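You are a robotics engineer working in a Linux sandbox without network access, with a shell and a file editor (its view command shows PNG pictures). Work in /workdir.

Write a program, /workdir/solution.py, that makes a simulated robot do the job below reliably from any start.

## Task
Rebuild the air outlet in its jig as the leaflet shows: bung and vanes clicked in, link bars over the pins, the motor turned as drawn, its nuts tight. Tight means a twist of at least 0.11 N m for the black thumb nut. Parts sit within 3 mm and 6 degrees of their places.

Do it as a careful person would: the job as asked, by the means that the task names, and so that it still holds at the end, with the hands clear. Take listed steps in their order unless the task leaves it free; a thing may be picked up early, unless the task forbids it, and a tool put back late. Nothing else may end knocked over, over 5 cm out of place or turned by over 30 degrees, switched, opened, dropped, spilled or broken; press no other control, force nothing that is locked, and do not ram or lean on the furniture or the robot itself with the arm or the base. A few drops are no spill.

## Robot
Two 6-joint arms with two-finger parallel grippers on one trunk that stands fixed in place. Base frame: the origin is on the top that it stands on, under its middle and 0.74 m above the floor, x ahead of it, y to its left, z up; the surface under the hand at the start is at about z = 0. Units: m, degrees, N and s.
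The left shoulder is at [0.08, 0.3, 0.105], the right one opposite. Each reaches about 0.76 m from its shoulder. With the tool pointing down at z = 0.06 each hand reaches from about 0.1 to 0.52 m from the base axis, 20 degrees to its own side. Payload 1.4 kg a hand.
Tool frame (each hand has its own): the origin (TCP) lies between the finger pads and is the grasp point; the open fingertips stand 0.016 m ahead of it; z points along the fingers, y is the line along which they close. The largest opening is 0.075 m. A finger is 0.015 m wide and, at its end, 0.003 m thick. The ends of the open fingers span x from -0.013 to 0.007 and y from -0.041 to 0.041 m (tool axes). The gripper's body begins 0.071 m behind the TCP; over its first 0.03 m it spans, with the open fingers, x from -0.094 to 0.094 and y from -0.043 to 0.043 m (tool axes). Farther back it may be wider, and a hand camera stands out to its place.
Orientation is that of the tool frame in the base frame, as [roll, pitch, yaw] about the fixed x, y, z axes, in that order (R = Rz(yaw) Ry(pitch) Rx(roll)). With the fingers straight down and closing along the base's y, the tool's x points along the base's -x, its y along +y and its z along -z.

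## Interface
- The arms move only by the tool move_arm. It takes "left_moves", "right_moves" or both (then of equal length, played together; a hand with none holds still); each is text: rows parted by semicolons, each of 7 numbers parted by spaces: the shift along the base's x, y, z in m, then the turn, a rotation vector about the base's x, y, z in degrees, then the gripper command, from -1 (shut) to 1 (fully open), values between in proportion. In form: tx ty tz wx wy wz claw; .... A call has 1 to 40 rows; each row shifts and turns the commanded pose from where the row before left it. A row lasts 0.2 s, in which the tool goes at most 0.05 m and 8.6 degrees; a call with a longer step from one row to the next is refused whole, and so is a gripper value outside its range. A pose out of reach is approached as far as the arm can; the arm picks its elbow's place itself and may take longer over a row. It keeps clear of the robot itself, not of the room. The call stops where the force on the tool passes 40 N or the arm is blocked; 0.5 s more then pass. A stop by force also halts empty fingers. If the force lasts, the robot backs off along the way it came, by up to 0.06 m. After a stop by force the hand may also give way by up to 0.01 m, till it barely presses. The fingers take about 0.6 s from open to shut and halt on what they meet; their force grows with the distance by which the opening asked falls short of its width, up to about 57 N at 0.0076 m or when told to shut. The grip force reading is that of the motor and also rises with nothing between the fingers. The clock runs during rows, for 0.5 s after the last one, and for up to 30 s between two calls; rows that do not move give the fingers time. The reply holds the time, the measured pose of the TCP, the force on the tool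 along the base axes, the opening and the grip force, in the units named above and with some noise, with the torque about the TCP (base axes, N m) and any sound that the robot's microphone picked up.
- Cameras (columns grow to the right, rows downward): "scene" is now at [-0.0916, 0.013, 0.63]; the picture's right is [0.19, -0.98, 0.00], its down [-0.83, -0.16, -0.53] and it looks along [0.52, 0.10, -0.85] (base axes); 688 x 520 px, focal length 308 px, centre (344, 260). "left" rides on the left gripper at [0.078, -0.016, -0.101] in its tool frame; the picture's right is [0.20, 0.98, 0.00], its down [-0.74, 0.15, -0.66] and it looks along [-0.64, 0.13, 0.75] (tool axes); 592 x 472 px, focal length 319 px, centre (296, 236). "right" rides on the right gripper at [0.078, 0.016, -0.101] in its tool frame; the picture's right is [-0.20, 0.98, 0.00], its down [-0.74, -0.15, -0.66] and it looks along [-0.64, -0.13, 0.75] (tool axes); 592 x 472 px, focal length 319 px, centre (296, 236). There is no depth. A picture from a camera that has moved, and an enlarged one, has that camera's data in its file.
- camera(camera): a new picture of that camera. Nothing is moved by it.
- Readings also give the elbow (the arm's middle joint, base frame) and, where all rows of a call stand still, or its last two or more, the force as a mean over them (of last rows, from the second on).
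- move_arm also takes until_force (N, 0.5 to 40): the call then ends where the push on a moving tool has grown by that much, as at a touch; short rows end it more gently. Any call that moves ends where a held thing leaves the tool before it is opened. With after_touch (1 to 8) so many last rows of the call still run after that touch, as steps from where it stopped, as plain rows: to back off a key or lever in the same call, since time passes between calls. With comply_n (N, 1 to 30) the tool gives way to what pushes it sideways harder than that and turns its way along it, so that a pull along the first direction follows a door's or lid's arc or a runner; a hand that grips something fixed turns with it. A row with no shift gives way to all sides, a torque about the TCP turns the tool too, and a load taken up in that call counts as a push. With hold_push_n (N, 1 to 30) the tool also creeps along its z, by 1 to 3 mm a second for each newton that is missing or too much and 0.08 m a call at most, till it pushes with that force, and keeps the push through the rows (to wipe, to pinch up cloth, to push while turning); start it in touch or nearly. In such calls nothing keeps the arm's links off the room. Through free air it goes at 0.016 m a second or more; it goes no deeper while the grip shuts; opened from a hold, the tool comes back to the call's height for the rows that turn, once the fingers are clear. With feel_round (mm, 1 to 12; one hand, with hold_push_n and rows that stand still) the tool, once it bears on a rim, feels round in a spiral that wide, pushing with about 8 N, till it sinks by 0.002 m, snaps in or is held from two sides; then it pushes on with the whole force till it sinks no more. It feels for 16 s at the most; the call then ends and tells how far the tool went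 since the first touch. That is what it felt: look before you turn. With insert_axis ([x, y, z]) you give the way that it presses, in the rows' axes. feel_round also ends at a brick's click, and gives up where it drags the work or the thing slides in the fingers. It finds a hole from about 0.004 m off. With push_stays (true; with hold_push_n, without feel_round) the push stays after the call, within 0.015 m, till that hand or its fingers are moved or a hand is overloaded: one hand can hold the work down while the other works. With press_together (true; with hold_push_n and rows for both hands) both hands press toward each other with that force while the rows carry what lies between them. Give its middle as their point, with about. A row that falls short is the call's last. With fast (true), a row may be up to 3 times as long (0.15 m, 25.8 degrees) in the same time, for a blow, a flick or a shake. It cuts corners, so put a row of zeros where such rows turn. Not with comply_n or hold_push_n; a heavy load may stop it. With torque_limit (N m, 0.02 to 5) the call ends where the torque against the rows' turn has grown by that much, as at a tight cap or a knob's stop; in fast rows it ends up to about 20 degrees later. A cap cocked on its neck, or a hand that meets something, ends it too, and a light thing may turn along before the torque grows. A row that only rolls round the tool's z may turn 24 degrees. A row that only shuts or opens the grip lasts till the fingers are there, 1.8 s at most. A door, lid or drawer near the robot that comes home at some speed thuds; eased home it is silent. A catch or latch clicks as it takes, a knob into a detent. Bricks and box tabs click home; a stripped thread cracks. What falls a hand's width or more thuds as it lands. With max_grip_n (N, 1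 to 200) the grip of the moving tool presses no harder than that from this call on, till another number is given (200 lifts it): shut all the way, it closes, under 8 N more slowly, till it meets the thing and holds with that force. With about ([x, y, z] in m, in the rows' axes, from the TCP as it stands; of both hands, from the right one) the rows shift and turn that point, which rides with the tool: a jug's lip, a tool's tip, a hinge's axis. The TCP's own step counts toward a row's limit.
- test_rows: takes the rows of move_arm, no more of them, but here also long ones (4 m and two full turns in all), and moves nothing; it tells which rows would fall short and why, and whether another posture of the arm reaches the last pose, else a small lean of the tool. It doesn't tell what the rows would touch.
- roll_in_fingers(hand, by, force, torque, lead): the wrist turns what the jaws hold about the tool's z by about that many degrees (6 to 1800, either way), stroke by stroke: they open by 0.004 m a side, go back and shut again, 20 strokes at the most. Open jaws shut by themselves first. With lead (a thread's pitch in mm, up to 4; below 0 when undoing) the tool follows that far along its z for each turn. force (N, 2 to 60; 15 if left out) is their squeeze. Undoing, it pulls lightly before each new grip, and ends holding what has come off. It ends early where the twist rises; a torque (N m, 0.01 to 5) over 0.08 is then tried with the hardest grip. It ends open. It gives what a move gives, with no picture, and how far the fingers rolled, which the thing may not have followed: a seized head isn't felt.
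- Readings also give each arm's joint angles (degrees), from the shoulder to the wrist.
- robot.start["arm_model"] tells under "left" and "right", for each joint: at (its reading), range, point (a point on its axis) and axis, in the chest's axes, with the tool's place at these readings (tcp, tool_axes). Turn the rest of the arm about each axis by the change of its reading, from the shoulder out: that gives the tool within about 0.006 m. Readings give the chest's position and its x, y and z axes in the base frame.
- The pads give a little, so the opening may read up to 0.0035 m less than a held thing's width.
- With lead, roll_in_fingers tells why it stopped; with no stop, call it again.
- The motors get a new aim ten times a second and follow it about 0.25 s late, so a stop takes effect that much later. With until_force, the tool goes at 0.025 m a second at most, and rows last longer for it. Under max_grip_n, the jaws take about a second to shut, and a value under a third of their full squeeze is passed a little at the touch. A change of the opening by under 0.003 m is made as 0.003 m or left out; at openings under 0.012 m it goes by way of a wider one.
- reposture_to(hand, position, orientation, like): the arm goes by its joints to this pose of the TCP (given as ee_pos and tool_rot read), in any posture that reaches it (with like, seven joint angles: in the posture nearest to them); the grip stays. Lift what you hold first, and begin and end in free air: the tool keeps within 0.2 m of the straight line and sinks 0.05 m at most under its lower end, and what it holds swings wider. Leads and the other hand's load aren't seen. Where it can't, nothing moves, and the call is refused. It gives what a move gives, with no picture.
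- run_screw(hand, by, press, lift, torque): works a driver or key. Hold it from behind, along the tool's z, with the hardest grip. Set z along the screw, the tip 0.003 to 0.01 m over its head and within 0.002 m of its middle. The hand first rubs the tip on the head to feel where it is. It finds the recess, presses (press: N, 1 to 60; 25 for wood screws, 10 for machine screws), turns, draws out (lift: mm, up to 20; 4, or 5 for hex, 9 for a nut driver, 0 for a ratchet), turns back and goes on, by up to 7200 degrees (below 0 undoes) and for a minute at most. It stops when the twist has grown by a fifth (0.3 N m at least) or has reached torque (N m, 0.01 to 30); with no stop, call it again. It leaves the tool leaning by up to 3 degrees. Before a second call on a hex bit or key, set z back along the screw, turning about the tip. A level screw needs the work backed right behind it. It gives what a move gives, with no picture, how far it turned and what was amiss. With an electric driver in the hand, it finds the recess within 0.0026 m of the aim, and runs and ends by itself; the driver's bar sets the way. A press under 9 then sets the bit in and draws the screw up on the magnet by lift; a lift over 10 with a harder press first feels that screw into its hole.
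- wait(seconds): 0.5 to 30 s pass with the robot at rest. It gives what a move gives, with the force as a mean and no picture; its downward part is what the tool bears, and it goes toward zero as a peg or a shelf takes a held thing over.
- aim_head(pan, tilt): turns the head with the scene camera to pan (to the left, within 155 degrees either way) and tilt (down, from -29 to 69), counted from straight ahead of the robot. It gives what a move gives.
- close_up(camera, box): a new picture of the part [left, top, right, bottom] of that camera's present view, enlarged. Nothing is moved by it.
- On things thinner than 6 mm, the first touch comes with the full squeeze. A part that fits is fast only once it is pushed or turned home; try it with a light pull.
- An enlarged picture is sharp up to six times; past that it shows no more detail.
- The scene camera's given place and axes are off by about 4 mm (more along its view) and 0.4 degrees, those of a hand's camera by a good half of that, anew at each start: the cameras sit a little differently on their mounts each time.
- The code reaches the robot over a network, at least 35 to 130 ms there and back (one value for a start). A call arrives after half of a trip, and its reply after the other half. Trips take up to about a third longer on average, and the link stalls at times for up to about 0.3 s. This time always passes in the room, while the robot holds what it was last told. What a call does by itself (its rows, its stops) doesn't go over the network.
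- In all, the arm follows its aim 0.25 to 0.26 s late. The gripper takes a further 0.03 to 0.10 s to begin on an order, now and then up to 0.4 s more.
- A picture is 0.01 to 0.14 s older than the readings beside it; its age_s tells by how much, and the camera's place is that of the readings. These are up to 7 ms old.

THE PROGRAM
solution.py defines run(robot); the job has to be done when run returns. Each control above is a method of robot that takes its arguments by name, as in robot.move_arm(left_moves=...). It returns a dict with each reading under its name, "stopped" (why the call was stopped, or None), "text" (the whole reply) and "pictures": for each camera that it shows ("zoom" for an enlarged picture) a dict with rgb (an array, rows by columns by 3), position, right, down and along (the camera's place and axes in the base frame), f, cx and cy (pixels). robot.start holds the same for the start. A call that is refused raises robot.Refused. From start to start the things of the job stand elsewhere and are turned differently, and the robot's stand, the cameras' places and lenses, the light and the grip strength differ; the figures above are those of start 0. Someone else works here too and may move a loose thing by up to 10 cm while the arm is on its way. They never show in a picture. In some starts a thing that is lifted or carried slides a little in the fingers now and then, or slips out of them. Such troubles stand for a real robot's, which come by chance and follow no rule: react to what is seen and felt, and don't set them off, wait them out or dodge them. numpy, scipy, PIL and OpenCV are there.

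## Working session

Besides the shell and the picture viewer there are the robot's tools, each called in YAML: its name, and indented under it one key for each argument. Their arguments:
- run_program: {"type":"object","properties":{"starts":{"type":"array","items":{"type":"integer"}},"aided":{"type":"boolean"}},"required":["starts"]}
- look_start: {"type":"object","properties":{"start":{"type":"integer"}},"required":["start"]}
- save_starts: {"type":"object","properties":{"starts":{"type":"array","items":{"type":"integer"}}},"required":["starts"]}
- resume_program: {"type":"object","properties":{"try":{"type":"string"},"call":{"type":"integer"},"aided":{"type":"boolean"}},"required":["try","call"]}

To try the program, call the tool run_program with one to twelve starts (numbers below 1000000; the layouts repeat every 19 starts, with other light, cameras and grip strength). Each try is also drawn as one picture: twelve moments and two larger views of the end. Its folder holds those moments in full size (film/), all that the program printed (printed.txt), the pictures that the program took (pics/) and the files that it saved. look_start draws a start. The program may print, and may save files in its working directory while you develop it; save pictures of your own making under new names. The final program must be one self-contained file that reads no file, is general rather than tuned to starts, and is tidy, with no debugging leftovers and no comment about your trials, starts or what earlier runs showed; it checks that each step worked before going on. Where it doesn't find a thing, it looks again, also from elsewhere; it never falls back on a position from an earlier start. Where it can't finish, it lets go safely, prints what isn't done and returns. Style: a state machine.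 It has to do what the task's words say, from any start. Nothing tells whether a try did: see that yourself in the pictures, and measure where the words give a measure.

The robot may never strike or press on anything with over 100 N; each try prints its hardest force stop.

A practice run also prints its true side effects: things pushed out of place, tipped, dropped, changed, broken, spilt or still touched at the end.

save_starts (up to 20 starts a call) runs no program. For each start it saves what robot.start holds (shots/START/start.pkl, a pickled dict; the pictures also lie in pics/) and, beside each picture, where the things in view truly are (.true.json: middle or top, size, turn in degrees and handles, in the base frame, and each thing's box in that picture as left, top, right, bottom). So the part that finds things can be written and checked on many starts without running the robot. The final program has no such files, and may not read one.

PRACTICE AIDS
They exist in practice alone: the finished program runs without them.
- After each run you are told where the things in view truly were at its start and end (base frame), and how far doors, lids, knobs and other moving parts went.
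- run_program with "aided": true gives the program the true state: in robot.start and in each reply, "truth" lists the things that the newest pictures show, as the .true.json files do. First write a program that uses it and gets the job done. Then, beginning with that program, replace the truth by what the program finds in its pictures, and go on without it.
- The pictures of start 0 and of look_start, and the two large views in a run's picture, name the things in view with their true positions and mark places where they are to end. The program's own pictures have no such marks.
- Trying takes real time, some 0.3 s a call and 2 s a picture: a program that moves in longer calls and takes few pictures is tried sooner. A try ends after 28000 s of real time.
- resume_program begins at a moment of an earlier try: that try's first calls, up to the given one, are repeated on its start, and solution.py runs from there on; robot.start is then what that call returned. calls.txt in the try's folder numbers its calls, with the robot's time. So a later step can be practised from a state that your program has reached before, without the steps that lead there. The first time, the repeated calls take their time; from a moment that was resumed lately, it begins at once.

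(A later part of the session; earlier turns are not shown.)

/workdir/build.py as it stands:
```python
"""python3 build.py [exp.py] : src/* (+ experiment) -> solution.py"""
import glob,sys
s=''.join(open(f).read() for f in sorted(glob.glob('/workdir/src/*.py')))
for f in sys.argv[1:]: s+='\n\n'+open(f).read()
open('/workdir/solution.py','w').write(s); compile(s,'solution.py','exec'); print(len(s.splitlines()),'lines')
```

```bash
cd /workdir && cat src/g_world.py src/c_models.py
```

```text
# ------------------------------------------------------------------------ the world

class Thing:
    """Something on the table; its pose is None while it isn't known.

    A vane that still stands on its board knows that board and its holder there.
    What has strayed may lie in any way.
    """

    def __init__(self, kind, board=None, holder=None):
        self.kind, self.board, self.holder = kind, board, holder
        self.pose = None
        self.fitted = self.fast = self.strayed = False

    @property
    def middle(self):
        return apply(self.pose, self.kind.middle)

    def shape(self):
        return (RACK if self.kind is RACKS else self.kind.model).shape.at(self.pose)


class World:
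    """The things of the job, and a map of the table in cells."""

    CELL = 0.02
    XS, YS = np.arange(0.02, 0.85, CELL), np.arange(-0.96, 0.97, CELL)
    CELLS = np.stack([*np.meshgrid(XS, YS, indexing="ij"), np.zeros((len(XS), len(YS)))], -1)
    LEVELS = np.array([0, 5, 8, 17, DECK]) * MM

    def __init__(self):
        self.things = [Thing(kind) for kind in KINDS if kind is not VANES for _ in range(kind.count)]
        self.things += [Thing(VANES, board, holder) for board in self.lost(RACKS) for holder in HOLDERS]
        self.table, self.bare = np.zeros((2,) + self.CELLS.shape[:2], bool)
        self.interest = np.ones(self.table.shape)

    def known(self, *kinds):
        return [thing for thing in self.things if thing.kind in (kinds or KINDS) and thing.pose is not None]

    def lost(self, *kinds):
        return [thing for thing in self.things if thing.kind in (kinds or KINDS) and thing.pose is None
                and not thing.board]

    @property
    def frame(self):
        return self.things[0].pose

    def clicked_in(self):
        return [thing for thing in self.things if thing.fast]

    def model(self, thing):
        """What a thing looks like: the frame with what is fast in it, a board with the vanes still on it."""
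        if thing.kind is FRAMES and self.clicked_in():
            parts = join(part.shape() for part in self.clicked_in()).at(inv(thing.pose))
            return Model(FRAME.shape + parts, *FRAME.patches)
        if thing.kind is RACKS:
            return loaded_rack([vane.holder for vane in self.things if vane.board is thing])
        return thing.kind.model

    def shapes(self, without=(), near=None, within=0.2):
        """The known things as obstacles; given a point, only those round it."""
        return join(thing.shape().mute() for thing in self.known() if thing not in without and (
            near is None or np.linalg.norm(thing.middle - near) < within + thing.kind.size / 2))

    def move(self, thing, placed):
        """Gives a thing its pose, or None, and with a board the vanes on it."""
        thing.pose = placed
        for vane in self.things:
            if vane.board is thing:
                vane.pose = None if placed is None else placed @ vane.holder

    def admit(self, thing, placed):
        """Puts a thing where it was seen, unless another stands there.  Parts within a board were misjudged."""
        kind = thing.kind
        shape, middle = kind.model.shape.at(placed), apply(placed, kind.middle)
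        if any(np.linalg.norm(other.middle - middle) < min(0.025 + 0.1 * kind.size, 0.035)
               for other in self.known(kind)):
            return False
        rivals = [other for other in self.known() if not other.board
                  and min(shape.distance(apply(other.pose, other.kind.dots)).min(),
                          other.shape().distance(apply(placed, kind.dots)).min()) < -3 * MM]
        if kind.grasps and rivals:
            return False
        for other in rivals:
            if not other.fitted and other.kind is not FRAMES:
                self.move(other, None)
        self.move(thing, placed)
        return True

    def forget(self, thing, round_):
        """Notes that a thing is not where it was, and must be somewhere round a point."""
        self.move(thing, None)
        thing.strayed = True
        self.interest = 0.02 + np.exp(-0.5 * np.sum((self.CELLS - round_)[..., :2] ** 2, 2) / 0.1 ** 2)

    def settle(self, kind, placed, eye):
        """Moves a pose along the line of sight till it rests on what is under it."""
        placed = kind.laid(kind.squared(placed))
        way = apply(placed, kind.middle) - eye
        low = apply(placed, kind.corners)[:, 2].min()
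        ground = join(thing.shape() for thing in self.known(FRAMES, *BOARD_KINDS))
        for height in sorted(self.LEVELS, key=lambda z: abs(z - low)) if kind.grasps else [0]:
            moved = pose(way * (height - low) / way[2]) @ placed
            gap = ground.distance(apply(moved, kind.dots)).min()
            if not kind.grasps or (gap > -2 * MM and (height == 0 or gap < 2 * MM)):
                return moved
        return placed

    def walls(self):
        """How far the table is known to reach: ahead, to the right and to the left."""
        xs, ys = (values[self.table.sum(axis) >= 5] for axis, values in ((1, self.XS), (0, self.YS)))
        return xs.max(initial=0.66), ys.min(initial=-0.46), ys.max(initial=0.46)

    def inside(self, points, margin=0.08):
        """Which points lie on the table, or so little beyond what is known of it."""
        far, right, left = self.walls()
        x, y = points[..., 0], points[..., 1]
        return (x > 0.01) & (x < far + margin) & (y > right - margin) & (y < left + margin)

    def note_table(self, picture):
        """Notes which cells a picture shows, and which of them as bare table."""
        seen = apply(inv(picture.pose), self.CELLS)
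        pixels = picture.project(seen)
        shown = picture.shows(pixels, 3) & (picture.sample(pixels, picture.covered)[..., 0] == 0)
        shown &= np.linalg.norm(seen, axis=2) < picture.f / 250
        table = shown & (picture.sample(pixels, picture.colour("table", 1))[..., 0] > 0.7)
        self.table |= table
        self.bare = np.where(shown, table, self.bare)
        self.interest *= 1 - 0.9 * shown * sharpness(seen, picture.f)

    def free_spots(self, without):
        """Middles of bare patches of the table, with the room round each."""
        points = self.CELLS + (0, 0, 0.004)
        gone = without.shape().distance(points) < 0.015
        room = np.minimum(ndimage.distance_transform_edt(np.pad(self.bare | gone, 1))[1:-1, 1:-1] * self.CELL,
                          self.shapes([without]).distance(points, most=0.12))
        return self.CELLS[room > 0.055], room[room > 0.055]


def sharpness(seen, f):
    """How well a camera makes out small things at some points in its axes, from 0 to 1."""
    return np.minimum(1, (f / 850 / np.linalg.norm(seen, axis=-1)) ** 3)


# ---------------------------------------------------------------- the parts (in mm)
# The frame's axes: origin on the table under its middle, x toward its back wall,
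# y toward the drain hole, z up.

DECK = 21.0
SLOTS = (165, 127, 89, 51, -3, -41, -79, -117)
DRAIN = (-13.0, 203.0)
WELL = (0.0, -178.0)
STUDS = (27.0, -27.0)

FRAME_BODY = join([
    box(-43, 43, -225, 225, 5, DECK),
    loft([level(rectangle(32, 43, -140, 225), DECK), level(rectangle(40, 43, -140, 225), 39)]),
    box(-43, -40, -140, 225, DECK, 25),
    box(-40, 34, -140, -137, DECK, 33),
    box(-52.7, 52.7, -253, 253, 0, 5),
    box(-50.4, 50.4, 226.4, 232.4, 5, 14),
    box(-50.4, 50.4, -232.4, -226.4, 5, 14)])
JIG_RIM = join([box(*x, -232, 232, 5, 14) for x in ((-51, -43), (43, 51))]
               + [box(-51, 51, *y, 5, 14) for y in ((-233, -225), (225, 233))])
SLOT_RIMS = [hole(rectangle(-8.5, 8.5, y - 2.5, y + 2.5), DECK) for y in SLOTS]
DRAIN_RIM = hole(circle(7.15, *DRAIN), DECK - 0.5)
WELL_RIM = hole(circle(17.75, *WELL, n=36), DECK - 0.5)
STUD_PINS = [lathe([(2, DECK), (2, 34), (1, 35.2)], x, WELL[1], n=12) for x in STUDS]
FRAME_LINES = join([
    FRAME_BODY.only(lambda x, y, z: (abs(y) > 224) & (abs(x) < 30) & (z > 3) & (abs(y) != 226.4)),
    FRAME_BODY.only(lambda x, y, z: (z > 38) & (x > 42.5)),
    box(-43, 43, -225, -142, 5, DECK).only(lambda x, y, z: (abs(x) > 42) & (z > 20))]).lines()
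FRAME_FACES = FRAME_BODY.mute() + join(SLOT_RIMS + STUD_PINS) + DRAIN_RIM + WELL_RIM + FRAME_LINES
FRAME = Model(
    FRAME_FACES,
    ("white", 6, spots((-30, -15, 15, 26), np.linspace(-218, 218, 10), DECK)),
    ("white", 2, spots((0,), np.add.outer(SLOTS, (-10, 10)).ravel(), DECK)),
    ("hollow", 4, spots((-4, 4), SLOTS, DECK)),
    ("hollow", 1, spots((-8, 8), (WELL[1] - 8, WELL[1] + 8), DECK)),
    ("hollow", 0.7, spots(DRAIN[:1], DRAIN[1:], DECK)),
    ("blue", 1, spots((-30, 0, 30), (-229.4, 229.4), 14)),
    ("table", 3, spots((-70,), np.linspace(-240, 240, 9), 0)),
    ("table|wood", 2, spots((95,), np.linspace(-240, 240, 9), 0)),
    ("table|wood", 3, spots((-30, 0, 30), (-272, 272), 0)))

# A vane's axes: origin under its collar, in the middle of the tongue; x toward its pin.
BLADE = prism(np.array([(22, 3), (24, 8), (24, 40), (6, 40), (2, 52), (-8, 56), (-22, 52), (-30, 40),
                        (-32, 30), (-26, 12), (-12, 3)], float), -1.6, 1.6).at(turn(EX, 90 * DEG))
PIN = 17.9
VANE_BODY = join([BLADE, prism(rounded(13.85, 5.9, 2.8), 0, 2.9), lathe([(3.4, 37), (3.4, 40)], PIN, n=12),
                  lathe([(1.8, 40), (1.8, 51), (0.3, 54)], PIN, n=12)])
TONGUE = loft([level(rectangle(-x, x, -y, y), z)
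               for x, y, z in ((7.1, 1.1, -10.4), (8.25, 2.25, -8), (8.25, 2.25, 0))])
VANE = Model(VANE_BODY + TONGUE, ("black|grey", 1, dots(VANE_BODY, 60)))

# A link bar lies along its y.  The motor's ears lie along its x, its plug on its -y side.
BAR_BODY = box(-6, 6, -65, 65, 0, 8)
BAR = Model(BAR_BODY + join(hole(rounded(2.7, 2.7, 2, 0, y), 8) for y in (-57, -19, 19, 57)),
            ("teal", 1, dots(BAR_BODY, 60)))

EAR = 12.4
PLUG = box(-7.9, 7.9, -23.3, -15, 12.4, 21.3)
MOTOR = Model(
    join([lathe([(16.15, 0), (17.45, 1.7), (17.45, 21), (16.75, 22)], n=36), PLUG,
          hole(rectangle(-4, 4, -9, 13), 22, dark=False)]
         + [box(*sorted((16 * k, 33 * k)), -6.1, 6.1, 11, EAR) + hole(rounded(2.65, 2.65, 2, 27 * k), EAR)
            for k in (1, -1)]),
    ("blue", 2, spots((-5, 0, 5), (-21.5, -19), 21.4)),
    ("metal", 2, spots((-12, -7, 7, 12), (-10, 0, 10), 22)),
    ("metal", 1, spots((-31, -21, 21, 31), (-4, 4), EAR)),
    ("table|wood", 1, spots((-28, 28), (-20, 20), 6)))

# The bung and a nut stand on their origin, as they do when fitted.
BUNG_BODY = join([lathe([(5.5, 0), (7, 2.5), (7, 10.6)]), lathe([(11, 10.6), (11, 13.6)]),
                  lathe([(8, 13.6), (8, 25), (7, 26)])])
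BUNG = Model(BUNG_BODY, ("red", 1, dots(BUNG_BODY, 60)))
SLEEVE, HEAD = lathe([(5.5, 0), (5.5, 12)]), lathe([(8.95, 12), (8.95, 23)])
NUT = Model(SLEEVE + HEAD + hole(circle(2.25, n=12), 23),
            ("brass", 1, dots(lathe([(5.5, 0), (5.5, 8)]), 30)), ("black|grey", 1, dots(HEAD, 40)))

# The wooden boards that the parts come on, and the leaflet, which leans back.
HOLDERS = [shift(0, y * MM, 20 * MM) for y in (60, 20, -20, -60)]
RACK_BODY = box(-30, 30, -85, 85, 0, 8) + join(box(-13.8, 13.8, -7.8, 7.8, -12, 0).mute().at(t) for t in HOLDERS)
RACK = Model(RACK_BODY, ("wood", 3, spots((-24, 0, 24), (-78, -40, 0, 40, 78), 8)), rim(30, 85))
RAIL_SEATS = [shift(x * MM, 0, 17 * MM) for x in (-25, 25)]
RAILS = Model(box(-50, 50, -75, 75, 0, 8) + join(box(-45, 45, y - 5, y + 5, 8, 17) for y in (-40, 40)),
              ("wood|teal", 3, spots((-44, 0, 44), (-68, -20, 20, 68), 8)), rim(50, 75),
              ("teal", 1, spots((-25, 25), (-50, 0, 50), 25)))
COLLAR = (29.1, -31.2)
TRAY = Model(join([box(-55.4, 55.4, -75, 75, 0, 8), lathe([(12.1, 8), (12.1, 19.7)], *COLLAR),
                   hole(circle(7.4, *COLLAR), 19.7)]
                  + [lathe([(1.6, 8), (1.6, 15)], -32, y, n=8).mute() for y in (0, -48)]),
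             ("wood", 3, spots((-48, -16, 16, 48), (-68, -23, 23, 68), 8)), rim(55, 75))
LEAN = shift(z=3 * MM) @ turn(EY, -60 * DEG)
LEAFLET = Model(box(0, 297, -210, 210, -1, 0).at(LEAN) + box(60, 160, -210, 210, 0, 100).mute(),
                ("white", 3, tuple(p @ LEAN[:3, :3].T for p in
                                   spots((15, 90, 170, 240), np.linspace(-195, 195, 7), 2))),
                ("table", 2, spots((-18,), np.linspace(-200, 200, 9), 0)),
                ("table", 1, spots((10, 30), (-235, 235), 0)))

# A finger from its root to its tip: z, the near and far x, and the inner and outer y.
FINGER = [(-42, 6.7, -55, 2.3, 19.3), (-25, 6.5, -40.1, 1.4, 12.35), (-11.6, 6.75, -26.9, 0.27, 6.65),
          (4, 6.3, -14.6, -0.15, 4.4), (14.5, 6.1, -4.75, -0.1, 2.5), (16, 2.5, -4.5, 0.5, 2)]


def fingers(gap):
    """The gripper as its own camera sees it, in tool axes."""
    half = gap / MM / 2
    shape = box(-94, 14, -50, 50, -120, -59).mute()
    for side in (1, -1):
        shape += loft([level(rectangle(far, near, *sorted((side * (half + a), side * (half + b)))), z)
                       for z, near, far, a, b in FINGER]).only(lambda x, y, z: z > -38)
        shape += hull([(x, side * (half + y), z) for z, near, far, outer in
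                       ((-41, 7, -56, 20), (-52, 8, -94, 28), (-70, 8, -94, 28))
                       for x in (near, far) for y in (2, outer)])
    return shape



# Balls (x, y, z, radius) that cover the left arm's links when it stands upright, and its gripper.
LINK_BALLS = [
    [(0, 0, 35, 52), (20, 0, 105, 56)],
    [(20, 0, 165, 42), (20, 0, 220, 38), (20, 0, 275, 42), (20, 0, 325, 52), (20, 0, 369, 64)],
    [(-45, 0, 400, 62), (-40, 0, 480, 40), (-40, 0, 545, 40), (-40, 0, 614, 48)],
    [(-75, 0, 650, 38), (-90, 0, 688, 42)],
    [(-40, 0, 688, 40), (-40, -35, 688, 38)]]
GRIPPER_BALLS = [(x, y, -80, 23) for x in (-75, -43, -10) for y in (-29, 0, 29)] + [
    (-44, 0, -108, 38), (5, 0, -112, 20), (40, -8, -112, 20), (84, -16, -108, 29)]
BASE_PLATE = box(-36, 36, -100, 100, 0, 8)
MAST_BALLS = np.array([(0, 0, 20, 55), (0, 0, 65, 48)] + [(-k * 13, 0, 75 + k * 38, 30) for k in range(1, 13)]) * MM

# The robot turns an arm aside before it enters these balls round the mast and the arms' feet.
GUARD_BALLS = np.r_[MAST_BALLS + (0, 0, 0, 15 * MM), MAST_BALLS[:1] + (0, 0, 0, 24 * MM),
                    np.array([(60, foot + y, 29, 59) for foot in (-300, 300) for y in range(-84, 85, 42)]) * MM]


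def finger_balls(gap):
    """Balls (m) that fill both fingers, in tool axes."""
    table = np.array(FINGER[:-1])
    table = np.r_[[(-56, 8, -94, 2, 28)], table]
    balls = []
    for z, n in ((14.7, 3), (9.5, 3), (4, 4), (-4, 4), (-12, 4), (-25, 4), (-39, 4), (-54, 4)):
        near, far, inner, outer = (np.interp(z, table[:, 0], column) for column in table.T[1:])
        r = (outer - inner) / 2
        balls += [(x, side * (gap / MM / 2 + inner + r), z, r)
                  for x in np.linspace(near - r, far + r, n) for side in (1, -1)]
    return np.array(balls) * MM


FINGER_BALLS = finger_balls(0)
```

```bash
cd /workdir && python3 build.py exp/dbg.py && cp -r src tmp/src_ctx9a
```

```text
2353 lines
```

run_program:
  starts: [33,34,35,36,37,38,39,40,41,42,43,44]

```text
start 33: the program ran to its end; ended at 1160 s after 525 calls; force stops 0; side effects: none; picture: runs/027_start33/film.png
truly, at the start (base frame, m): link bar middle [0.38, 0.409, 0.021], turned -61.0 degrees; link bar middle [0.424, 0.433, 0.021], turned -61.0 degrees; swing motor middle [0.273, -0.403, 0.019], turned -100.0 degrees; air vane middle [0.436, 0.167, 0.042], turned -80.0 degrees; air vane middle [0.443, 0.127, 0.042], turned -80.0 degrees; air vane middle [0.451, 0.088, 0.042], turned -80.0 degrees; air vane middle [0.458, 0.048, 0.042], turned -80.0 degrees; air vane middle [0.459, -0.111, 0.042], turned -106.0 degrees; air vane middle [0.448, -0.149, 0.042], turned -106.0 degrees; air vane middle [0.436, -0.188, 0.042], turned -106.0 degrees; air vane middle [0.425, -0.226, 0.042], turned -106.0 degrees; black thumb nut middle [0.332, -0.39, 0.009], turned 49.0 degrees; black thumb nut middle [0.493, -0.362, 0.009], turned -39.0 degrees; link board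 middle [0.402, 0.421, 0.009], turned -61.0 degrees; vane board middle [0.446, -0.17, 0.01], turned -106.0 degrees; motor board middle [0.229, -0.335, 0.01], turned -81.0 degrees
truly, at the end (base frame, m): link bar middle [0.335, -0.055, 0.065], turned -90.0 degrees; link bar middle [0.335, 0.112, 0.065], turned -90.0 degrees; swing motor middle [0.317, -0.177, 0.021], turned -90.0 degrees; air vane middle [0.314, 0.17, 0.044], turned -90.0 degrees; air vane middle [0.314, 0.132, 0.044], turned -90.0 degrees; air vane middle [0.314, 0.094, 0.044], turned -90.0 degrees; air vane middle [0.314, 0.056, 0.044], turned -90.0 degrees; air vane middle [0.314, 0.002, 0.044], turned -90.0 degrees; air vane middle [0.314, -0.036, 0.044], turned -90.0 degrees; air vane middle [0.314, -0.074, 0.044], turned -90.0 degrees; air vane middle [0.314, -0.112, 0.044], turned -90.0 degrees; black thumb nut middle [0.291, -0.173, 0.034], turned 109.0 degrees; black thumb nut middle [0.345, -0.173, 0.034], turned -150.0 degrees; drain bung middle [0.306, 0.208, 0.024], turned -95.0 degrees; motor board middle [0.229, -0.335, 0.01], turned -81.0 degrees; link board middle [0.402, 0.421, 0.009], turned -61.0 degrees
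nut 1, wind: stopped in row 15 (right hand): the held thing left the tool; the commanded pose is now the measured one
The outlet is rebuilt.
calls 525 real 1502

start 34: the program ran to its end; ended at 1219 s after 551 calls; force stops 0; side effects: none; picture: runs/027_start34/film.png
truly, at the start (base frame, m): link bar middle [0.203, 0.423, 0.021], turned -98.0 degrees; link bar middle [0.253, 0.416, 0.021], turned -98.0 degrees; swing motor middle [0.192, -0.314, 0.011], turned -72.0 degrees; air vane middle [0.431, 0.275, 0.042], turned -88.0 degrees; air vane middle [0.432, 0.235, 0.042], turned -88.0 degrees; air vane middle [0.433, 0.195, 0.042], turned -88.0 degrees; air vane middle [0.434, 0.156, 0.042], turned -88.0 degrees; air vane middle [0.421, -0.123, 0.042], turned -98.0 degrees; air vane middle [0.416, -0.162, 0.042], turned -98.0 degrees; air vane middle [0.411, -0.202, 0.042], turned -98.0 degrees; air vane middle [0.405, -0.242, 0.042], turned -98.0 degrees; black thumb nut middle [0.521, -0.243, 0.009], turned 44.0 degrees; black thumb nut middle [0.293, -0.506, 0.009], turned -10.0 degrees; drain bung middle [0.14, -0.118, 0.013], turned -109.0 degrees; vane board middle [0.436, 0.216, 0.01], turned -88.0 degrees; motor board middle [0.343, -0.37, 0.01], turned -90.0 degrees
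truly, at the end (base frame, m): link bar middle [0.336, 0.112, 0.065], turned 90.0 degrees; link bar middle [0.336, -0.055, 0.065], turned 90.0 degrees; swing motor middle [0.318, -0.176, 0.021], turned -90.0 degrees; air vane middle [0.314, 0.17, 0.044], turned -90.0 degrees; air vane middle [0.314, 0.132, 0.044], turned -90.0 degrees; air vane middle [0.314, 0.094, 0.044], turned -90.0 degrees; air vane middle [0.314, 0.056, 0.044], turned -90.0 degrees; air vane middle [0.314, 0.002, 0.044], turned -90.0 degrees; air vane middle [0.314, -0.036, 0.044], turned -90.0 degrees; air vane middle [0.314, -0.074, 0.044], turned -90.0 degrees; air vane middle [0.314, -0.112, 0.044], turned -90.0 degrees; black thumb nut middle [0.345, -0.173, 0.034], turned -161.0 degrees; black thumb nut middle [0.291, -0.173, 0.034], turned 111.0 degrees; drain bung middle [0.306, 0.208, 0.024], turned -86.0 degrees; motor board middle [0.343, -0.37, 0.01], turned -90.0 degrees; link board middle [0.228, 0.42, 0.009], turned -98.0 degrees
drain bung: it is not where it was
The outlet is rebuilt.
calls 551 real 1631

start 35: the program ran to its end; ended at 1117 s after 526 calls; force stops 0; side effects: none; picture: runs/027_start35/film.png
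truly, at the start (base frame, m): link bar middle [0.279, 0.404, 0.021], turned -79.0 degrees; link bar middle [0.328, 0.413, 0.021], turned -79.0 degrees; swing motor middle [0.536, -0.194, 0.011], turned 58.0 degrees; air vane middle [0.368, 0.259, 0.042], turned -87.0 degrees; air vane middle [0.37, 0.219, 0.042], turned -87.0 degrees; air vane middle [0.372, 0.179, 0.042], turned -87.0 degrees; air vane middle [0.375, 0.139, 0.042], turned -87.0 degrees; air vane middle [0.376, -0.123, 0.042], turned -84.0 degrees; air vane middle [0.38, -0.162, 0.042], turned -84.0 degrees; air vane middle [0.384, -0.202, 0.042], turned -84.0 degrees; air vane middle [0.388, -0.242, 0.042], turned -84.0 degrees; black thumb nut middle [0.345, -0.332, 0.009], turned -19.0 degrees; black thumb nut middle [0.445, -0.464, 0.009], turned -22.0 degrees; drain bung middle [0.195, -0.346, 0.021], turned 72.0 degrees; vane board middle [0.375, 0.2, 0.01], turned -87.0 degrees; vane board middle [0.386, -0.182, 0.01], turned -84.0 degrees
truly, at the end (base frame, m): link bar middle [0.286, -0.054, 0.065], turned 90.0 degrees; link bar middle [0.285, 0.114, 0.065], turned -90.0 degrees; swing motor middle [0.268, -0.176, 0.021], turned -90.0 degrees; air vane middle [0.264, 0.17, 0.044], turned -90.0 degrees; air vane middle [0.264, 0.132, 0.044], turned -90.0 degrees; air vane middle [0.264, 0.094, 0.044], turned -90.0 degrees; air vane middle [0.264, 0.056, 0.044], turned -90.0 degrees; air vane middle [0.264, 0.002, 0.044], turned -90.0 degrees; air vane middle [0.264, -0.036, 0.044], turned -90.0 degrees; air vane middle [0.264, -0.074, 0.044], turned -90.0 degrees; air vane middle [0.264, -0.112, 0.044], turned -90.0 degrees; black thumb nut middle [0.295, -0.173, 0.034], turned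 -157.0 degrees; black thumb nut middle [0.241, -0.173, 0.034], turned -152.0 degrees; drain bung middle [0.256, 0.208, 0.024], turned -115.0 degrees; link board middle [0.303, 0.409, 0.009], turned -79.0 degrees; motor board middle [0.208, -0.339, 0.01], turned -118.0 degrees
The outlet is rebuilt.
calls 526 real 1429

start 36: the program ran to its end; ended at 1264 s after 585 calls; force stops 0; side effects: none; picture: runs/027_start36/film.png
truly, at the start (base frame, m): link bar middle [0.2, 0.469, 0.021], turned -111.0 degrees; swing motor middle [0.351, -0.22, 0.011], turned -107.0 degrees; air vane middle [0.405, 0.294, 0.042], turned -84.0 degrees; air vane middle [0.41, 0.254, 0.042], turned -84.0 degrees; air vane middle [0.414, 0.214, 0.042], turned -84.0 degrees; air vane middle [0.418, 0.174, 0.042], turned -84.0 degrees; air vane middle [0.442, -0.106, 0.042], turned -94.0 degrees; air vane middle [0.439, -0.146, 0.042], turned -94.0 degrees; air vane middle [0.436, -0.186, 0.042], turned -94.0 degrees; air vane middle [0.433, -0.226, 0.042], turned -94.0 degrees; black thumb nut middle [0.62, -0.193, 0.009], turned -116.0 degrees; black thumb nut middle [0.303, -0.409, 0.011], turned -139.0 degrees; drain bung middle [0.55, -0.196, 0.013], turned -170.0 degrees; vane board middle [0.416, 0.234, 0.01], turned -84.0 degrees; motor board middle [0.334, -0.325, 0.01], turned -91.0 degrees; vane board middle [0.441, -0.166, 0.01], turned -94.0 degrees
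truly, at the end (base frame, m): link bar middle [0.335, 0.162, 0.065], turned 90.0 degrees; link bar middle [0.335, -0.006, 0.065], turned 90.0 degrees; swing motor middle [0.317, -0.127, 0.021], turned -91.0 degrees; air vane middle [0.314, 0.22, 0.044], turned -91.0 degrees; air vane middle [0.314, 0.182, 0.044], turned -90.0 degrees; air vane middle [0.314, 0.144, 0.044], turned -90.0 degrees; air vane middle [0.314, 0.106, 0.044], turned -90.0 degrees; air vane middle [0.314, 0.052, 0.044], turned -90.0 degrees; air vane middle [0.314, 0.014, 0.044], turned -90.0 degrees; air vane middle [0.314, -0.024, 0.044], turned -90.0 degrees; air vane middle [0.314, -0.062, 0.044], turned -90.0 degrees; black thumb nut middle [0.345, -0.123, 0.034], turned 179.0 degrees; black thumb nut middle [0.291, -0.123, 0.034], turned 155.0 degrees; drain bung middle [0.306, 0.258, 0.024], turned 13.0 degrees; motor board middle [0.334, -0.325, 0.01], turned -90.0 degrees; vane board middle [0.417, 0.234, 0.01], turned -84.0 degrees
nut 2, pick: the hand does not get round it
The outlet is rebuilt.
calls 585 real 1675

start 37: the program ran to its end; ended at 1376 s after 648 calls; force stops 0; side effects: none; picture: runs/027_start37/film.png
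truly, at the start (base frame, m): link bar middle [0.288, 0.424, 0.021], turned -91.0 degrees; link bar middle [0.338, 0.423, 0.021], turned -91.0 degrees; swing motor middle [0.131, -0.067, 0.011], turned 147.0 degrees; air vane middle [0.463, 0.297, 0.042], turned -93.0 degrees; air vane middle [0.461, 0.257, 0.042], turned -93.0 degrees; air vane middle [0.459, 0.217, 0.042], turned -93.0 degrees; air vane middle [0.456, 0.177, 0.042], turned -93.0 degrees; air vane middle [0.469, -0.037, 0.042], turned -86.0 degrees; air vane middle [0.472, -0.077, 0.042], turned -86.0 degrees; air vane middle [0.475, -0.116, 0.042], turned -86.0 degrees; air vane middle [0.477, -0.156, 0.042], turned -86.0 degrees; black thumb nut middle [0.158, -0.198, 0.009], turned -102.0 degrees; drain bung middle [0.323, -0.347, 0.021], turned 39.0 degrees; vane board middle [0.464, 0.237, 0.01], turned -93.0 degrees; motor board middle [0.314, -0.367, 0.01], turned -87.0 degrees; link board middle [0.313, 0.423, 0.009], turned -91.0 degrees
truly, at the end (base frame, m): link bar middle [0.335, 0.113, 0.065], turned 90.0 degrees; link bar middle [0.337, -0.056, 0.065], turned 90.0 degrees; swing motor middle [0.318, -0.177, 0.021], turned -90.0 degrees; air vane middle [0.314, 0.17, 0.044], turned -90.0 degrees; air vane middle [0.314, 0.132, 0.044], turned -90.0 degrees; air vane middle [0.314, 0.094, 0.044], turned -90.0 degrees; air vane middle [0.314, 0.056, 0.044], turned -90.0 degrees; air vane middle [0.314, 0.002, 0.044], turned -90.0 degrees; air vane middle [0.314, -0.036, 0.044], turned -90.0 degrees; air vane middle [0.314, -0.074, 0.044], turned -90.0 degrees; air vane middle [0.314, -0.112, 0.044], turned -90.0 degrees; black thumb nut middle [0.291, -0.173, 0.034], turned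 -47.0 degrees; black thumb nut middle [0.345, -0.173, 0.034], turned -172.0 degrees; drain bung middle [0.306, 0.208, 0.024], turned -148.0 degrees; motor board middle [0.314, -0.367, 0.01], turned -87.0 degrees; link board middle [0.313, 0.423, 0.009], turned -91.0 degrees
nut 1: it is not where it was
nut 2: it is not where it was
The outlet is rebuilt.
calls 648 real 1795

start 38: the program ran to its end; ended at 1215 s after 560 calls; force stops 0; side effects: none; picture: runs/027_start38/film.png
truly, at the start (base frame, m): link bar middle [0.384, 0.477, 0.021], turned -112.0 degrees; link bar middle [0.43, 0.459, 0.021], turned -112.0 degrees; swing motor middle [0.371, -0.34, 0.019], turned -14.0 degrees; air vane middle [0.475, 0.282, 0.042], turned -95.0 degrees; air vane middle [0.471, 0.242, 0.042], turned -95.0 degrees; air vane middle [0.467, 0.202, 0.042], turned -95.0 degrees; air vane middle [0.464, 0.162, 0.042], turned -95.0 degrees; air vane middle [0.434, -0.113, 0.042], turned -96.0 degrees; air vane middle [0.43, -0.153, 0.042], turned -96.0 degrees; air vane middle [0.426, -0.193, 0.042], turned -96.0 degrees; air vane middle [0.422, -0.233, 0.042], turned -96.0 degrees; black thumb nut middle [0.236, -0.189, 0.009], turned -10.0 degrees; black thumb nut middle [0.506, -0.105, 0.009], turned 124.0 degrees; drain bung middle [0.521, -0.312, 0.013], turned 178.0 degrees; motor board middle [0.402, -0.36, 0.01], turned -90.0 degrees; vane board middle [0.473, 0.222, 0.01], turned -95.0 degrees
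truly, at the end (base frame, m): link bar middle [0.336, 0.163, 0.065], turned 90.0 degrees; link bar middle [0.337, -0.005, 0.065], turned 90.0 degrees; swing motor middle [0.317, -0.126, 0.021], turned -90.0 degrees; air vane middle [0.314, 0.22, 0.044], turned -90.0 degrees; air vane middle [0.314, 0.182, 0.044], turned -90.0 degrees; air vane middle [0.314, 0.144, 0.044], turned -90.0 degrees; air vane middle [0.314, 0.106, 0.044], turned -91.0 degrees; air vane middle [0.314, 0.052, 0.044], turned -90.0 degrees; air vane middle [0.314, 0.014, 0.044], turned -90.0 degrees; air vane middle [0.314, -0.024, 0.044], turned -90.0 degrees; air vane middle [0.314, -0.062, 0.044], turned -90.0 degrees; black thumb nut middle [0.291, -0.123, 0.034], turned -178.0 degrees; black thumb nut middle [0.345, -0.123, 0.034], turned -145.0 degrees; drain bung middle [0.306, 0.258, 0.024], turned -10.0 degrees; motor board middle [0.402, -0.36, 0.01], turned -90.0 degrees; vane board middle [0.433, -0.174, 0.01], turned -96.0 degrees
nut 2, press: it stands 5 mm over its seat
The outlet is rebuilt.
calls 560 real 1607

start 39: the program ran to its end; ended at 1192 s after 523 calls; force stops 0; side effects: none; picture: runs/027_start39/film.png
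truly, at the start (base frame, m): link bar middle [0.233, 0.342, 0.021], turned -70.0 degrees; link bar middle [0.281, 0.359, 0.021], turned -70.0 degrees; swing motor middle [0.397, -0.396, 0.011], turned 163.0 degrees; air vane middle [0.394, 0.11, 0.042], turned -103.0 degrees; air vane middle [0.385, 0.071, 0.042], turned -103.0 degrees; air vane middle [0.376, 0.032, 0.042], turned -103.0 degrees; air vane middle [0.368, -0.007, 0.042], turned -103.0 degrees; air vane middle [0.4, -0.19, 0.042], turned -73.0 degrees; air vane middle [0.412, -0.228, 0.042], turned -73.0 degrees; air vane middle [0.424, -0.266, 0.042], turned -73.0 degrees; air vane middle [0.436, -0.304, 0.042], turned -73.0 degrees; black thumb nut middle [0.38, -0.542, 0.009], turned -173.0 degrees; black thumb nut middle [0.53, -0.315, 0.009], turned -64.0 degrees; drain bung middle [0.201, -0.367, 0.013], turned 72.0 degrees; motor board middle [0.293, -0.42, 0.01], turned -90.0 degrees; link board middle [0.257, 0.35, 0.009], turned -70.0 degrees
truly, at the end (base frame, m): link bar middle [0.285, -0.105, 0.065], turned 90.0 degrees; link bar middle [0.285, 0.063, 0.065], turned 90.0 degrees; swing motor middle [0.268, -0.226, 0.021], turned -89.0 degrees; air vane middle [0.264, 0.12, 0.044], turned -90.0 degrees; air vane middle [0.264, 0.082, 0.044], turned -90.0 degrees; air vane middle [0.264, 0.044, 0.044], turned -90.0 degrees; air vane middle [0.264, 0.006, 0.044], turned -90.0 degrees; air vane middle [0.264, -0.048, 0.044], turned -90.0 degrees; air vane middle [0.264, -0.087, 0.044], turned -90.0 degrees; air vane middle [0.264, -0.125, 0.044], turned -90.0 degrees; air vane middle [0.264, -0.163, 0.044], turned -90.0 degrees; black thumb nut middle [0.241, -0.223, 0.034], turned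 -164.0 degrees; black thumb nut middle [0.295, -0.223, 0.034], turned -155.0 degrees; drain bung middle [0.256, 0.158, 0.024], turned 6.0 degrees; link board middle [0.257, 0.35, 0.009], turned -70.0 degrees; motor board middle [0.293, -0.42, 0.01], turned -90.0 degrees
The outlet is rebuilt.
calls 523 real 1550

start 40: the program ran to its end; ended at 1226 s after 568 calls; force stops 0; side effects: none; picture: runs/027_start40/film.png
truly, at the start (base frame, m): link bar middle [0.279, 0.398, 0.021], turned -56.0 degrees; link bar middle [0.321, 0.426, 0.021], turned -56.0 degrees; swing motor middle [0.16, -0.157, 0.011], turned -91.0 degrees; air vane middle [0.418, 0.224, 0.042], turned -80.0 degrees; air vane middle [0.425, 0.185, 0.042], turned -80.0 degrees; air vane middle [0.432, 0.146, 0.042], turned -80.0 degrees; air vane middle [0.44, 0.106, 0.042], turned -80.0 degrees; air vane middle [0.419, -0.053, 0.042], turned -89.0 degrees; air vane middle [0.42, -0.093, 0.042], turned -89.0 degrees; air vane middle [0.421, -0.133, 0.042], turned -89.0 degrees; air vane middle [0.421, -0.173, 0.042], turned -89.0 degrees; black thumb nut middle [0.521, -0.294, 0.009], turned -72.0 degrees; black thumb nut middle [0.396, -0.255, 0.009], turned 112.0 degrees; drain bung middle [0.249, -0.381, 0.021], turned -78.0 degrees; vane board middle [0.433, 0.166, 0.01], turned -80.0 degrees; link board middle [0.3, 0.412, 0.009], turned -56.0 degrees
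truly, at the end (base frame, m): link bar middle [0.335, 0.163, 0.065], turned -90.0 degrees; link bar middle [0.335, -0.006, 0.065], turned 90.0 degrees; swing motor middle [0.318, -0.127, 0.021], turned -90.0 degrees; air vane middle [0.314, 0.22, 0.044], turned -90.0 degrees; air vane middle [0.314, 0.182, 0.044], turned -90.0 degrees; air vane middle [0.314, 0.144, 0.044], turned -90.0 degrees; air vane middle [0.314, 0.106, 0.044], turned -90.0 degrees; air vane middle [0.314, 0.052, 0.044], turned -90.0 degrees; air vane middle [0.314, 0.014, 0.044], turned -90.0 degrees; air vane middle [0.314, -0.024, 0.044], turned -90.0 degrees; air vane middle [0.314, -0.062, 0.044], turned -90.0 degrees; black thumb nut middle [0.291, -0.123, 0.034], turned 95.0 degrees; black thumb nut middle [0.345, -0.123, 0.034], turned -129.0 degrees; drain bung middle [0.306, 0.258, 0.024], turned -171.0 degrees; motor board middle [0.254, -0.32, 0.01], turned -79.0 degrees; link board middle [0.3, 0.412, 0.009], turned -56.0 degrees
link bar 1, plan: no hand can bring it to its place
solution.py:2335: RuntimeWarning: invalid value encountered in arccos
  m=s.move; L('  move',m.arm.side,'final' if m.final else 'relay','cost %.1f'%m.cost,'to',m.put[:3,3]*1000,'lean %.0f>%.0f'%tuple(np.arccos(-(T@m.grasp.pose)[2,2])/DEG for T in (s.step.thing.pose,m.put)))
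The outlet is rebuilt.
calls 568 real 1620

start 41: the program ran to its end; ended at 1348 s after 628 calls; force stops 0; side effects: none; picture: runs/027_start41/film.png
truly, at the start (base frame, m): link bar middle [0.211, 0.393, 0.021], turned -68.0 degrees; link bar middle [0.258, 0.412, 0.021], turned -68.0 degrees; swing motor middle [0.46, -0.383, 0.011], turned 118.0 degrees; air vane middle [0.434, 0.252, 0.042], turned -83.0 degrees; air vane middle [0.439, 0.212, 0.042], turned -83.0 degrees; air vane middle [0.443, 0.172, 0.042], turned -83.0 degrees; air vane middle [0.448, 0.132, 0.042], turned -83.0 degrees; air vane middle [0.439, -0.135, 0.042], turned -90.0 degrees; air vane middle [0.439, -0.175, 0.042], turned -90.0 degrees; air vane middle [0.439, -0.215, 0.042], turned -90.0 degrees; air vane middle [0.439, -0.255, 0.042], turned -90.0 degrees; black thumb nut middle [0.506, -0.269, 0.009], turned -146.0 degrees; black thumb nut middle [0.149, -0.205, 0.009], turned -110.0 degrees; drain bung middle [0.401, -0.055, 0.013], turned -26.0 degrees; motor board middle [0.343, -0.37, 0.01], turned -90.0 degrees; vane board middle [0.443, -0.195, 0.01], turned -90.0 degrees
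truly, at the end (base frame, m): link bar middle [0.335, -0.056, 0.065], turned 90.0 degrees; link bar middle [0.335, 0.112, 0.065], turned 90.0 degrees; swing motor middle [0.318, -0.176, 0.021], turned -90.0 degrees; air vane middle [0.314, 0.17, 0.044], turned -90.0 degrees; air vane middle [0.314, 0.132, 0.044], turned -90.0 degrees; air vane middle [0.314, 0.094, 0.044], turned -90.0 degrees; air vane middle [0.314, 0.056, 0.044], turned -90.0 degrees; air vane middle [0.314, 0.002, 0.044], turned -90.0 degrees; air vane middle [0.314, -0.036, 0.044], turned -90.0 degrees; air vane middle [0.314, -0.074, 0.044], turned -90.0 degrees; air vane middle [0.314, -0.112, 0.044], turned -90.0 degrees; black thumb nut middle [0.291, -0.173, 0.034], turned 53.0 degrees; black thumb nut middle [0.345, -0.173, 0.034], turned 4.0 degrees; drain bung middle [0.306, 0.208, 0.024], turned 17.0 degrees; motor board middle [0.343, -0.37, 0.01], turned -90.0 degrees; link board middle [0.235, 0.403, 0.009], turned -68.0 degrees
nut 1: it is not where it was
nut 1, wind: stopped in row 25 (right hand): the held thing left the tool; the commanded pose is now the measured one
nut 1, wind: stopped in row 21 (right hand): the held thing left the tool; the commanded pose is now the measured one
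nut 1, wind: stopped in row 16 (right hand): the held thing left the tool; the commanded pose is now the measured one
nut 1, wind: stopped in row 13 (right hand): the held thing left the tool; the commanded pose is now the measured one
nut 1, wind: stopped in row 13 (right hand): the held thing left the tool; the commanded pose is now the measured one
nut 1, wind: stopped in row 13 (right hand): the held thing left the tool; the commanded pose is now the measured one
nut 1, wind: stopped in row 14 (right hand): the held thing left the tool; the commanded pose is now the measured one
nut 1, wind: stopped in row 14 (right hand): the held thing left the tool; the commanded pose is now the measured one
SKIPPED nut 1
The outlet is rebuilt.
calls 628 real 1776

start 42: the program ran to its end; ended at 1234 s after 638 calls; force stops 0; side effects: w outlet was pushed out of place; picture: runs/027_start42/film.png
truly, at the start (base frame, m): link bar middle [0.224, 0.211, 0.021], turned -122.0 degrees; link bar middle [0.267, 0.185, 0.021], turned -122.0 degrees; air vane middle [0.43, 0.088, 0.042], turned -87.0 degrees; air vane middle [0.432, 0.048, 0.042], turned -87.0 degrees; air vane middle [0.434, 0.008, 0.042], turned -87.0 degrees; air vane middle [0.436, -0.032, 0.042], turned -87.0 degrees; air vane middle [0.424, -0.238, 0.042], turned -97.0 degrees; air vane middle [0.419, -0.277, 0.042], turned -97.0 degrees; air vane middle [0.415, -0.317, 0.042], turned -97.0 degrees; air vane middle [0.41, -0.357, 0.042], turned -97.0 degrees; black thumb nut middle [0.085, -0.586, 0.009], turned 59.0 degrees; vane board middle [0.421, -0.298, 0.01], turned -97.0 degrees; outlet frame middle [0.318, -0.195, 0.022], turned -90.0 degrees; link board middle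 [0.245, 0.198, 0.009], turned -122.0 degrees; vane board middle [0.437, 0.028, 0.01], turned -87.0 degrees; leaflet middle [0.605, -0.078, 0.133], turned -85.0 degrees
truly, at the end (base frame, m): link bar middle [0.489, -0.158, 0.076], turned 36.0 degrees; link bar middle [0.354, -0.258, 0.08], turned -143.0 degrees; swing motor middle [0.315, -0.371, 0.016], turned -89.0 degrees; air vane middle [0.522, -0.108, 0.051], turned -143.0 degrees; air vane middle [0.491, -0.131, 0.053], turned -143.0 degrees; air vane middle [0.461, -0.153, 0.054], turned -143.0 degrees; air vane middle [0.43, -0.176, 0.055], turned -143.0 degrees; air vane middle [0.387, -0.208, 0.056], turned -143.0 degrees; air vane middle [0.357, -0.231, 0.057], turned -143.0 degrees; air vane middle [0.326, -0.253, 0.058], turned -143.0 degrees; air vane middle [0.296, -0.276, 0.059], turned -143.0 degrees; black thumb nut middle [0.344, -0.37, 0.029], turned -151.0 degrees; black thumb nut middle [0.291, -0.371, 0.029], turned -105.0 degrees; drain bung middle [0.548, -0.081, 0.03], turned -52.0 degrees; outlet frame middle [0.392, -0.211, 0.034], turned -143.0 degrees; vane board middle [0.422, -0.298, 0.01], turned -96.0 degrees
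motor: it is not where it was
motor: it is not where it was
motor, insert: the frame is not seen
motor, insert: the frame is not seen
motor, insert: the frame is not seen
motor, insert: the frame is not seen
motor, check: it does not sit in its place
motor, plan: no hand can bring it to its place
motor, find: it is not found
SKIPPED motor
nut 1, insert: the frame is not seen
nut 1, insert: the frame is not seen
nut 1, insert: the frame is not seen
nut 1, insert: the frame is not seen
nut 1, insert: the frame is not seen
nut 1, insert: the frame is not seen
nut 1, insert: the frame is not seen
nut 1, insert: the frame is not seen
SKIPPED nut 1
nut 2, insert: the frame is not seen
nut 2, insert: the frame is not seen
nut 2, insert: the frame is not seen
nut 2, insert: the frame is not seen
nut 2, insert: the frame is not seen
nut 2, insert: the frame is not seen
nut 2, insert: the frame is not seen
nut 2, insert: the frame is not seen
SKIPPED nut 2
The outlet is rebuilt.
calls 638 real 1631

start 43: the program ran to its end; ended at 1301 s after 573 calls; force stops 0; side effects: none; picture: runs/027_start43/film.png
truly, at the start (base frame, m): link bar middle [0.306, 0.484, 0.021], turned -71.0 degrees; link bar middle [0.353, 0.5, 0.021], turned -71.0 degrees; swing motor middle [0.456, -0.262, 0.011], turned 32.0 degrees; air vane middle [0.384, 0.352, 0.042], turned -72.0 degrees; air vane middle [0.396, 0.314, 0.042], turned -72.0 degrees; air vane middle [0.408, 0.275, 0.042], turned -72.0 degrees; air vane middle [0.42, 0.237, 0.042], turned -72.0 degrees; air vane middle [0.391, 0.043, 0.042], turned -83.0 degrees; air vane middle [0.396, 0.004, 0.042], turned -83.0 degrees; air vane middle [0.402, -0.036, 0.042], turned -83.0 degrees; air vane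 middle [0.407, -0.076, 0.042], turned -83.0 degrees; black thumb nut middle [0.157, 0.035, 0.009], turned -89.0 degrees; black thumb nut middle [0.095, -0.018, 0.009], turned -157.0 degrees; drain bung middle [0.463, -0.134, 0.013], turned 147.0 degrees; vane board middle [0.406, 0.296, 0.01], turned -72.0 degrees; motor board middle [0.293, -0.27, 0.01], turned -90.0 degrees
truly, at the end (base frame, m): link bar middle [0.285, 0.046, 0.065], turned 90.0 degrees; link bar middle [0.285, 0.214, 0.065], turned 90.0 degrees; swing motor middle [0.268, -0.076, 0.021], turned -90.0 degrees; air vane middle [0.264, 0.27, 0.044], turned -90.0 degrees; air vane middle [0.264, 0.232, 0.044], turned -90.0 degrees; air vane middle [0.264, 0.194, 0.044], turned -90.0 degrees; air vane middle [0.264, 0.156, 0.044], turned -90.0 degrees; air vane middle [0.264, 0.102, 0.044], turned -90.0 degrees; air vane middle [0.264, 0.064, 0.044], turned -90.0 degrees; air vane middle [0.264, 0.026, 0.044], turned -90.0 degrees; air vane middle [0.264, -0.012, 0.044], turned -90.0 degrees; black thumb nut middle [0.295, -0.073, 0.034], turned 121.0 degrees; black thumb nut middle [0.241, -0.073, 0.034], turned -110.0 degrees; drain bung middle [0.256, 0.308, 0.024], turned -56.0 degrees; motor board middle [0.293, -0.27, 0.01], turned -90.0 degrees; vane board middle [0.406, 0.296, 0.01], turned -72.0 degrees
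The outlet is rebuilt.
calls 573 real 1650

start 44: the program ran to its end; ended at 1322 s after 589 calls; force stops 0; side effects: none; picture: runs/027_start44/film.png
truly, at the start (base frame, m): link bar middle [0.323, 0.397, 0.021], turned -79.0 degrees; link bar middle [0.372, 0.406, 0.021], turned -79.0 degrees; swing motor middle [0.152, -0.381, 0.011], turned 113.0 degrees; air vane middle [0.42, 0.205, 0.042], turned -83.0 degrees; air vane middle [0.425, 0.165, 0.042], turned -83.0 degrees; air vane middle [0.43, 0.126, 0.042], turned -83.0 degrees; air vane middle [0.435, 0.086, 0.042], turned -83.0 degrees; air vane middle [0.447, -0.122, 0.042], turned -88.0 degrees; air vane middle [0.448, -0.162, 0.042], turned -88.0 degrees; air vane middle [0.449, -0.202, 0.042], turned -88.0 degrees; air vane middle [0.45, -0.242, 0.042], turned -88.0 degrees; black thumb nut middle [0.291, -0.435, 0.017], turned -101.0 degrees; black thumb nut middle [0.531, -0.398, 0.009], turned -64.0 degrees; drain bung middle [0.18, -0.197, 0.013], turned -155.0 degrees; motor board middle [0.343, -0.37, 0.01], turned -90.0 degrees; link board middle [0.347, 0.401, 0.009], turned -79.0 degrees
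truly, at the end (base frame, m): link bar middle [0.335, -0.056, 0.065], turned 90.0 degrees; link bar middle [0.335, 0.112, 0.065], turned -90.0 degrees; swing motor middle [0.317, -0.177, 0.021], turned -89.0 degrees; air vane middle [0.314, 0.17, 0.044], turned -90.0 degrees; air vane middle [0.314, 0.132, 0.044], turned -90.0 degrees; air vane middle [0.314, 0.094, 0.044], turned -90.0 degrees; air vane middle [0.314, 0.056, 0.044], turned -90.0 degrees; air vane middle [0.314, 0.002, 0.044], turned -90.0 degrees; air vane middle [0.314, -0.036, 0.044], turned -90.0 degrees; air vane middle [0.314, -0.074, 0.044], turned -90.0 degrees; air vane middle [0.314, -0.112, 0.044], turned -90.0 degrees; black thumb nut middle [0.291, -0.173, 0.034], turned 118.0 degrees; black thumb nut middle [0.345, -0.173, 0.034], turned -161.0 degrees; drain bung middle [0.306, 0.208, 0.024], turned -83.0 degrees; link board middle [0.347, 0.401, 0.009], turned -79.0 degrees; motor board middle [0.343, -0.37, 0.01], turned -90.0 degrees
The outlet is rebuilt.
calls 589 real 1734
```

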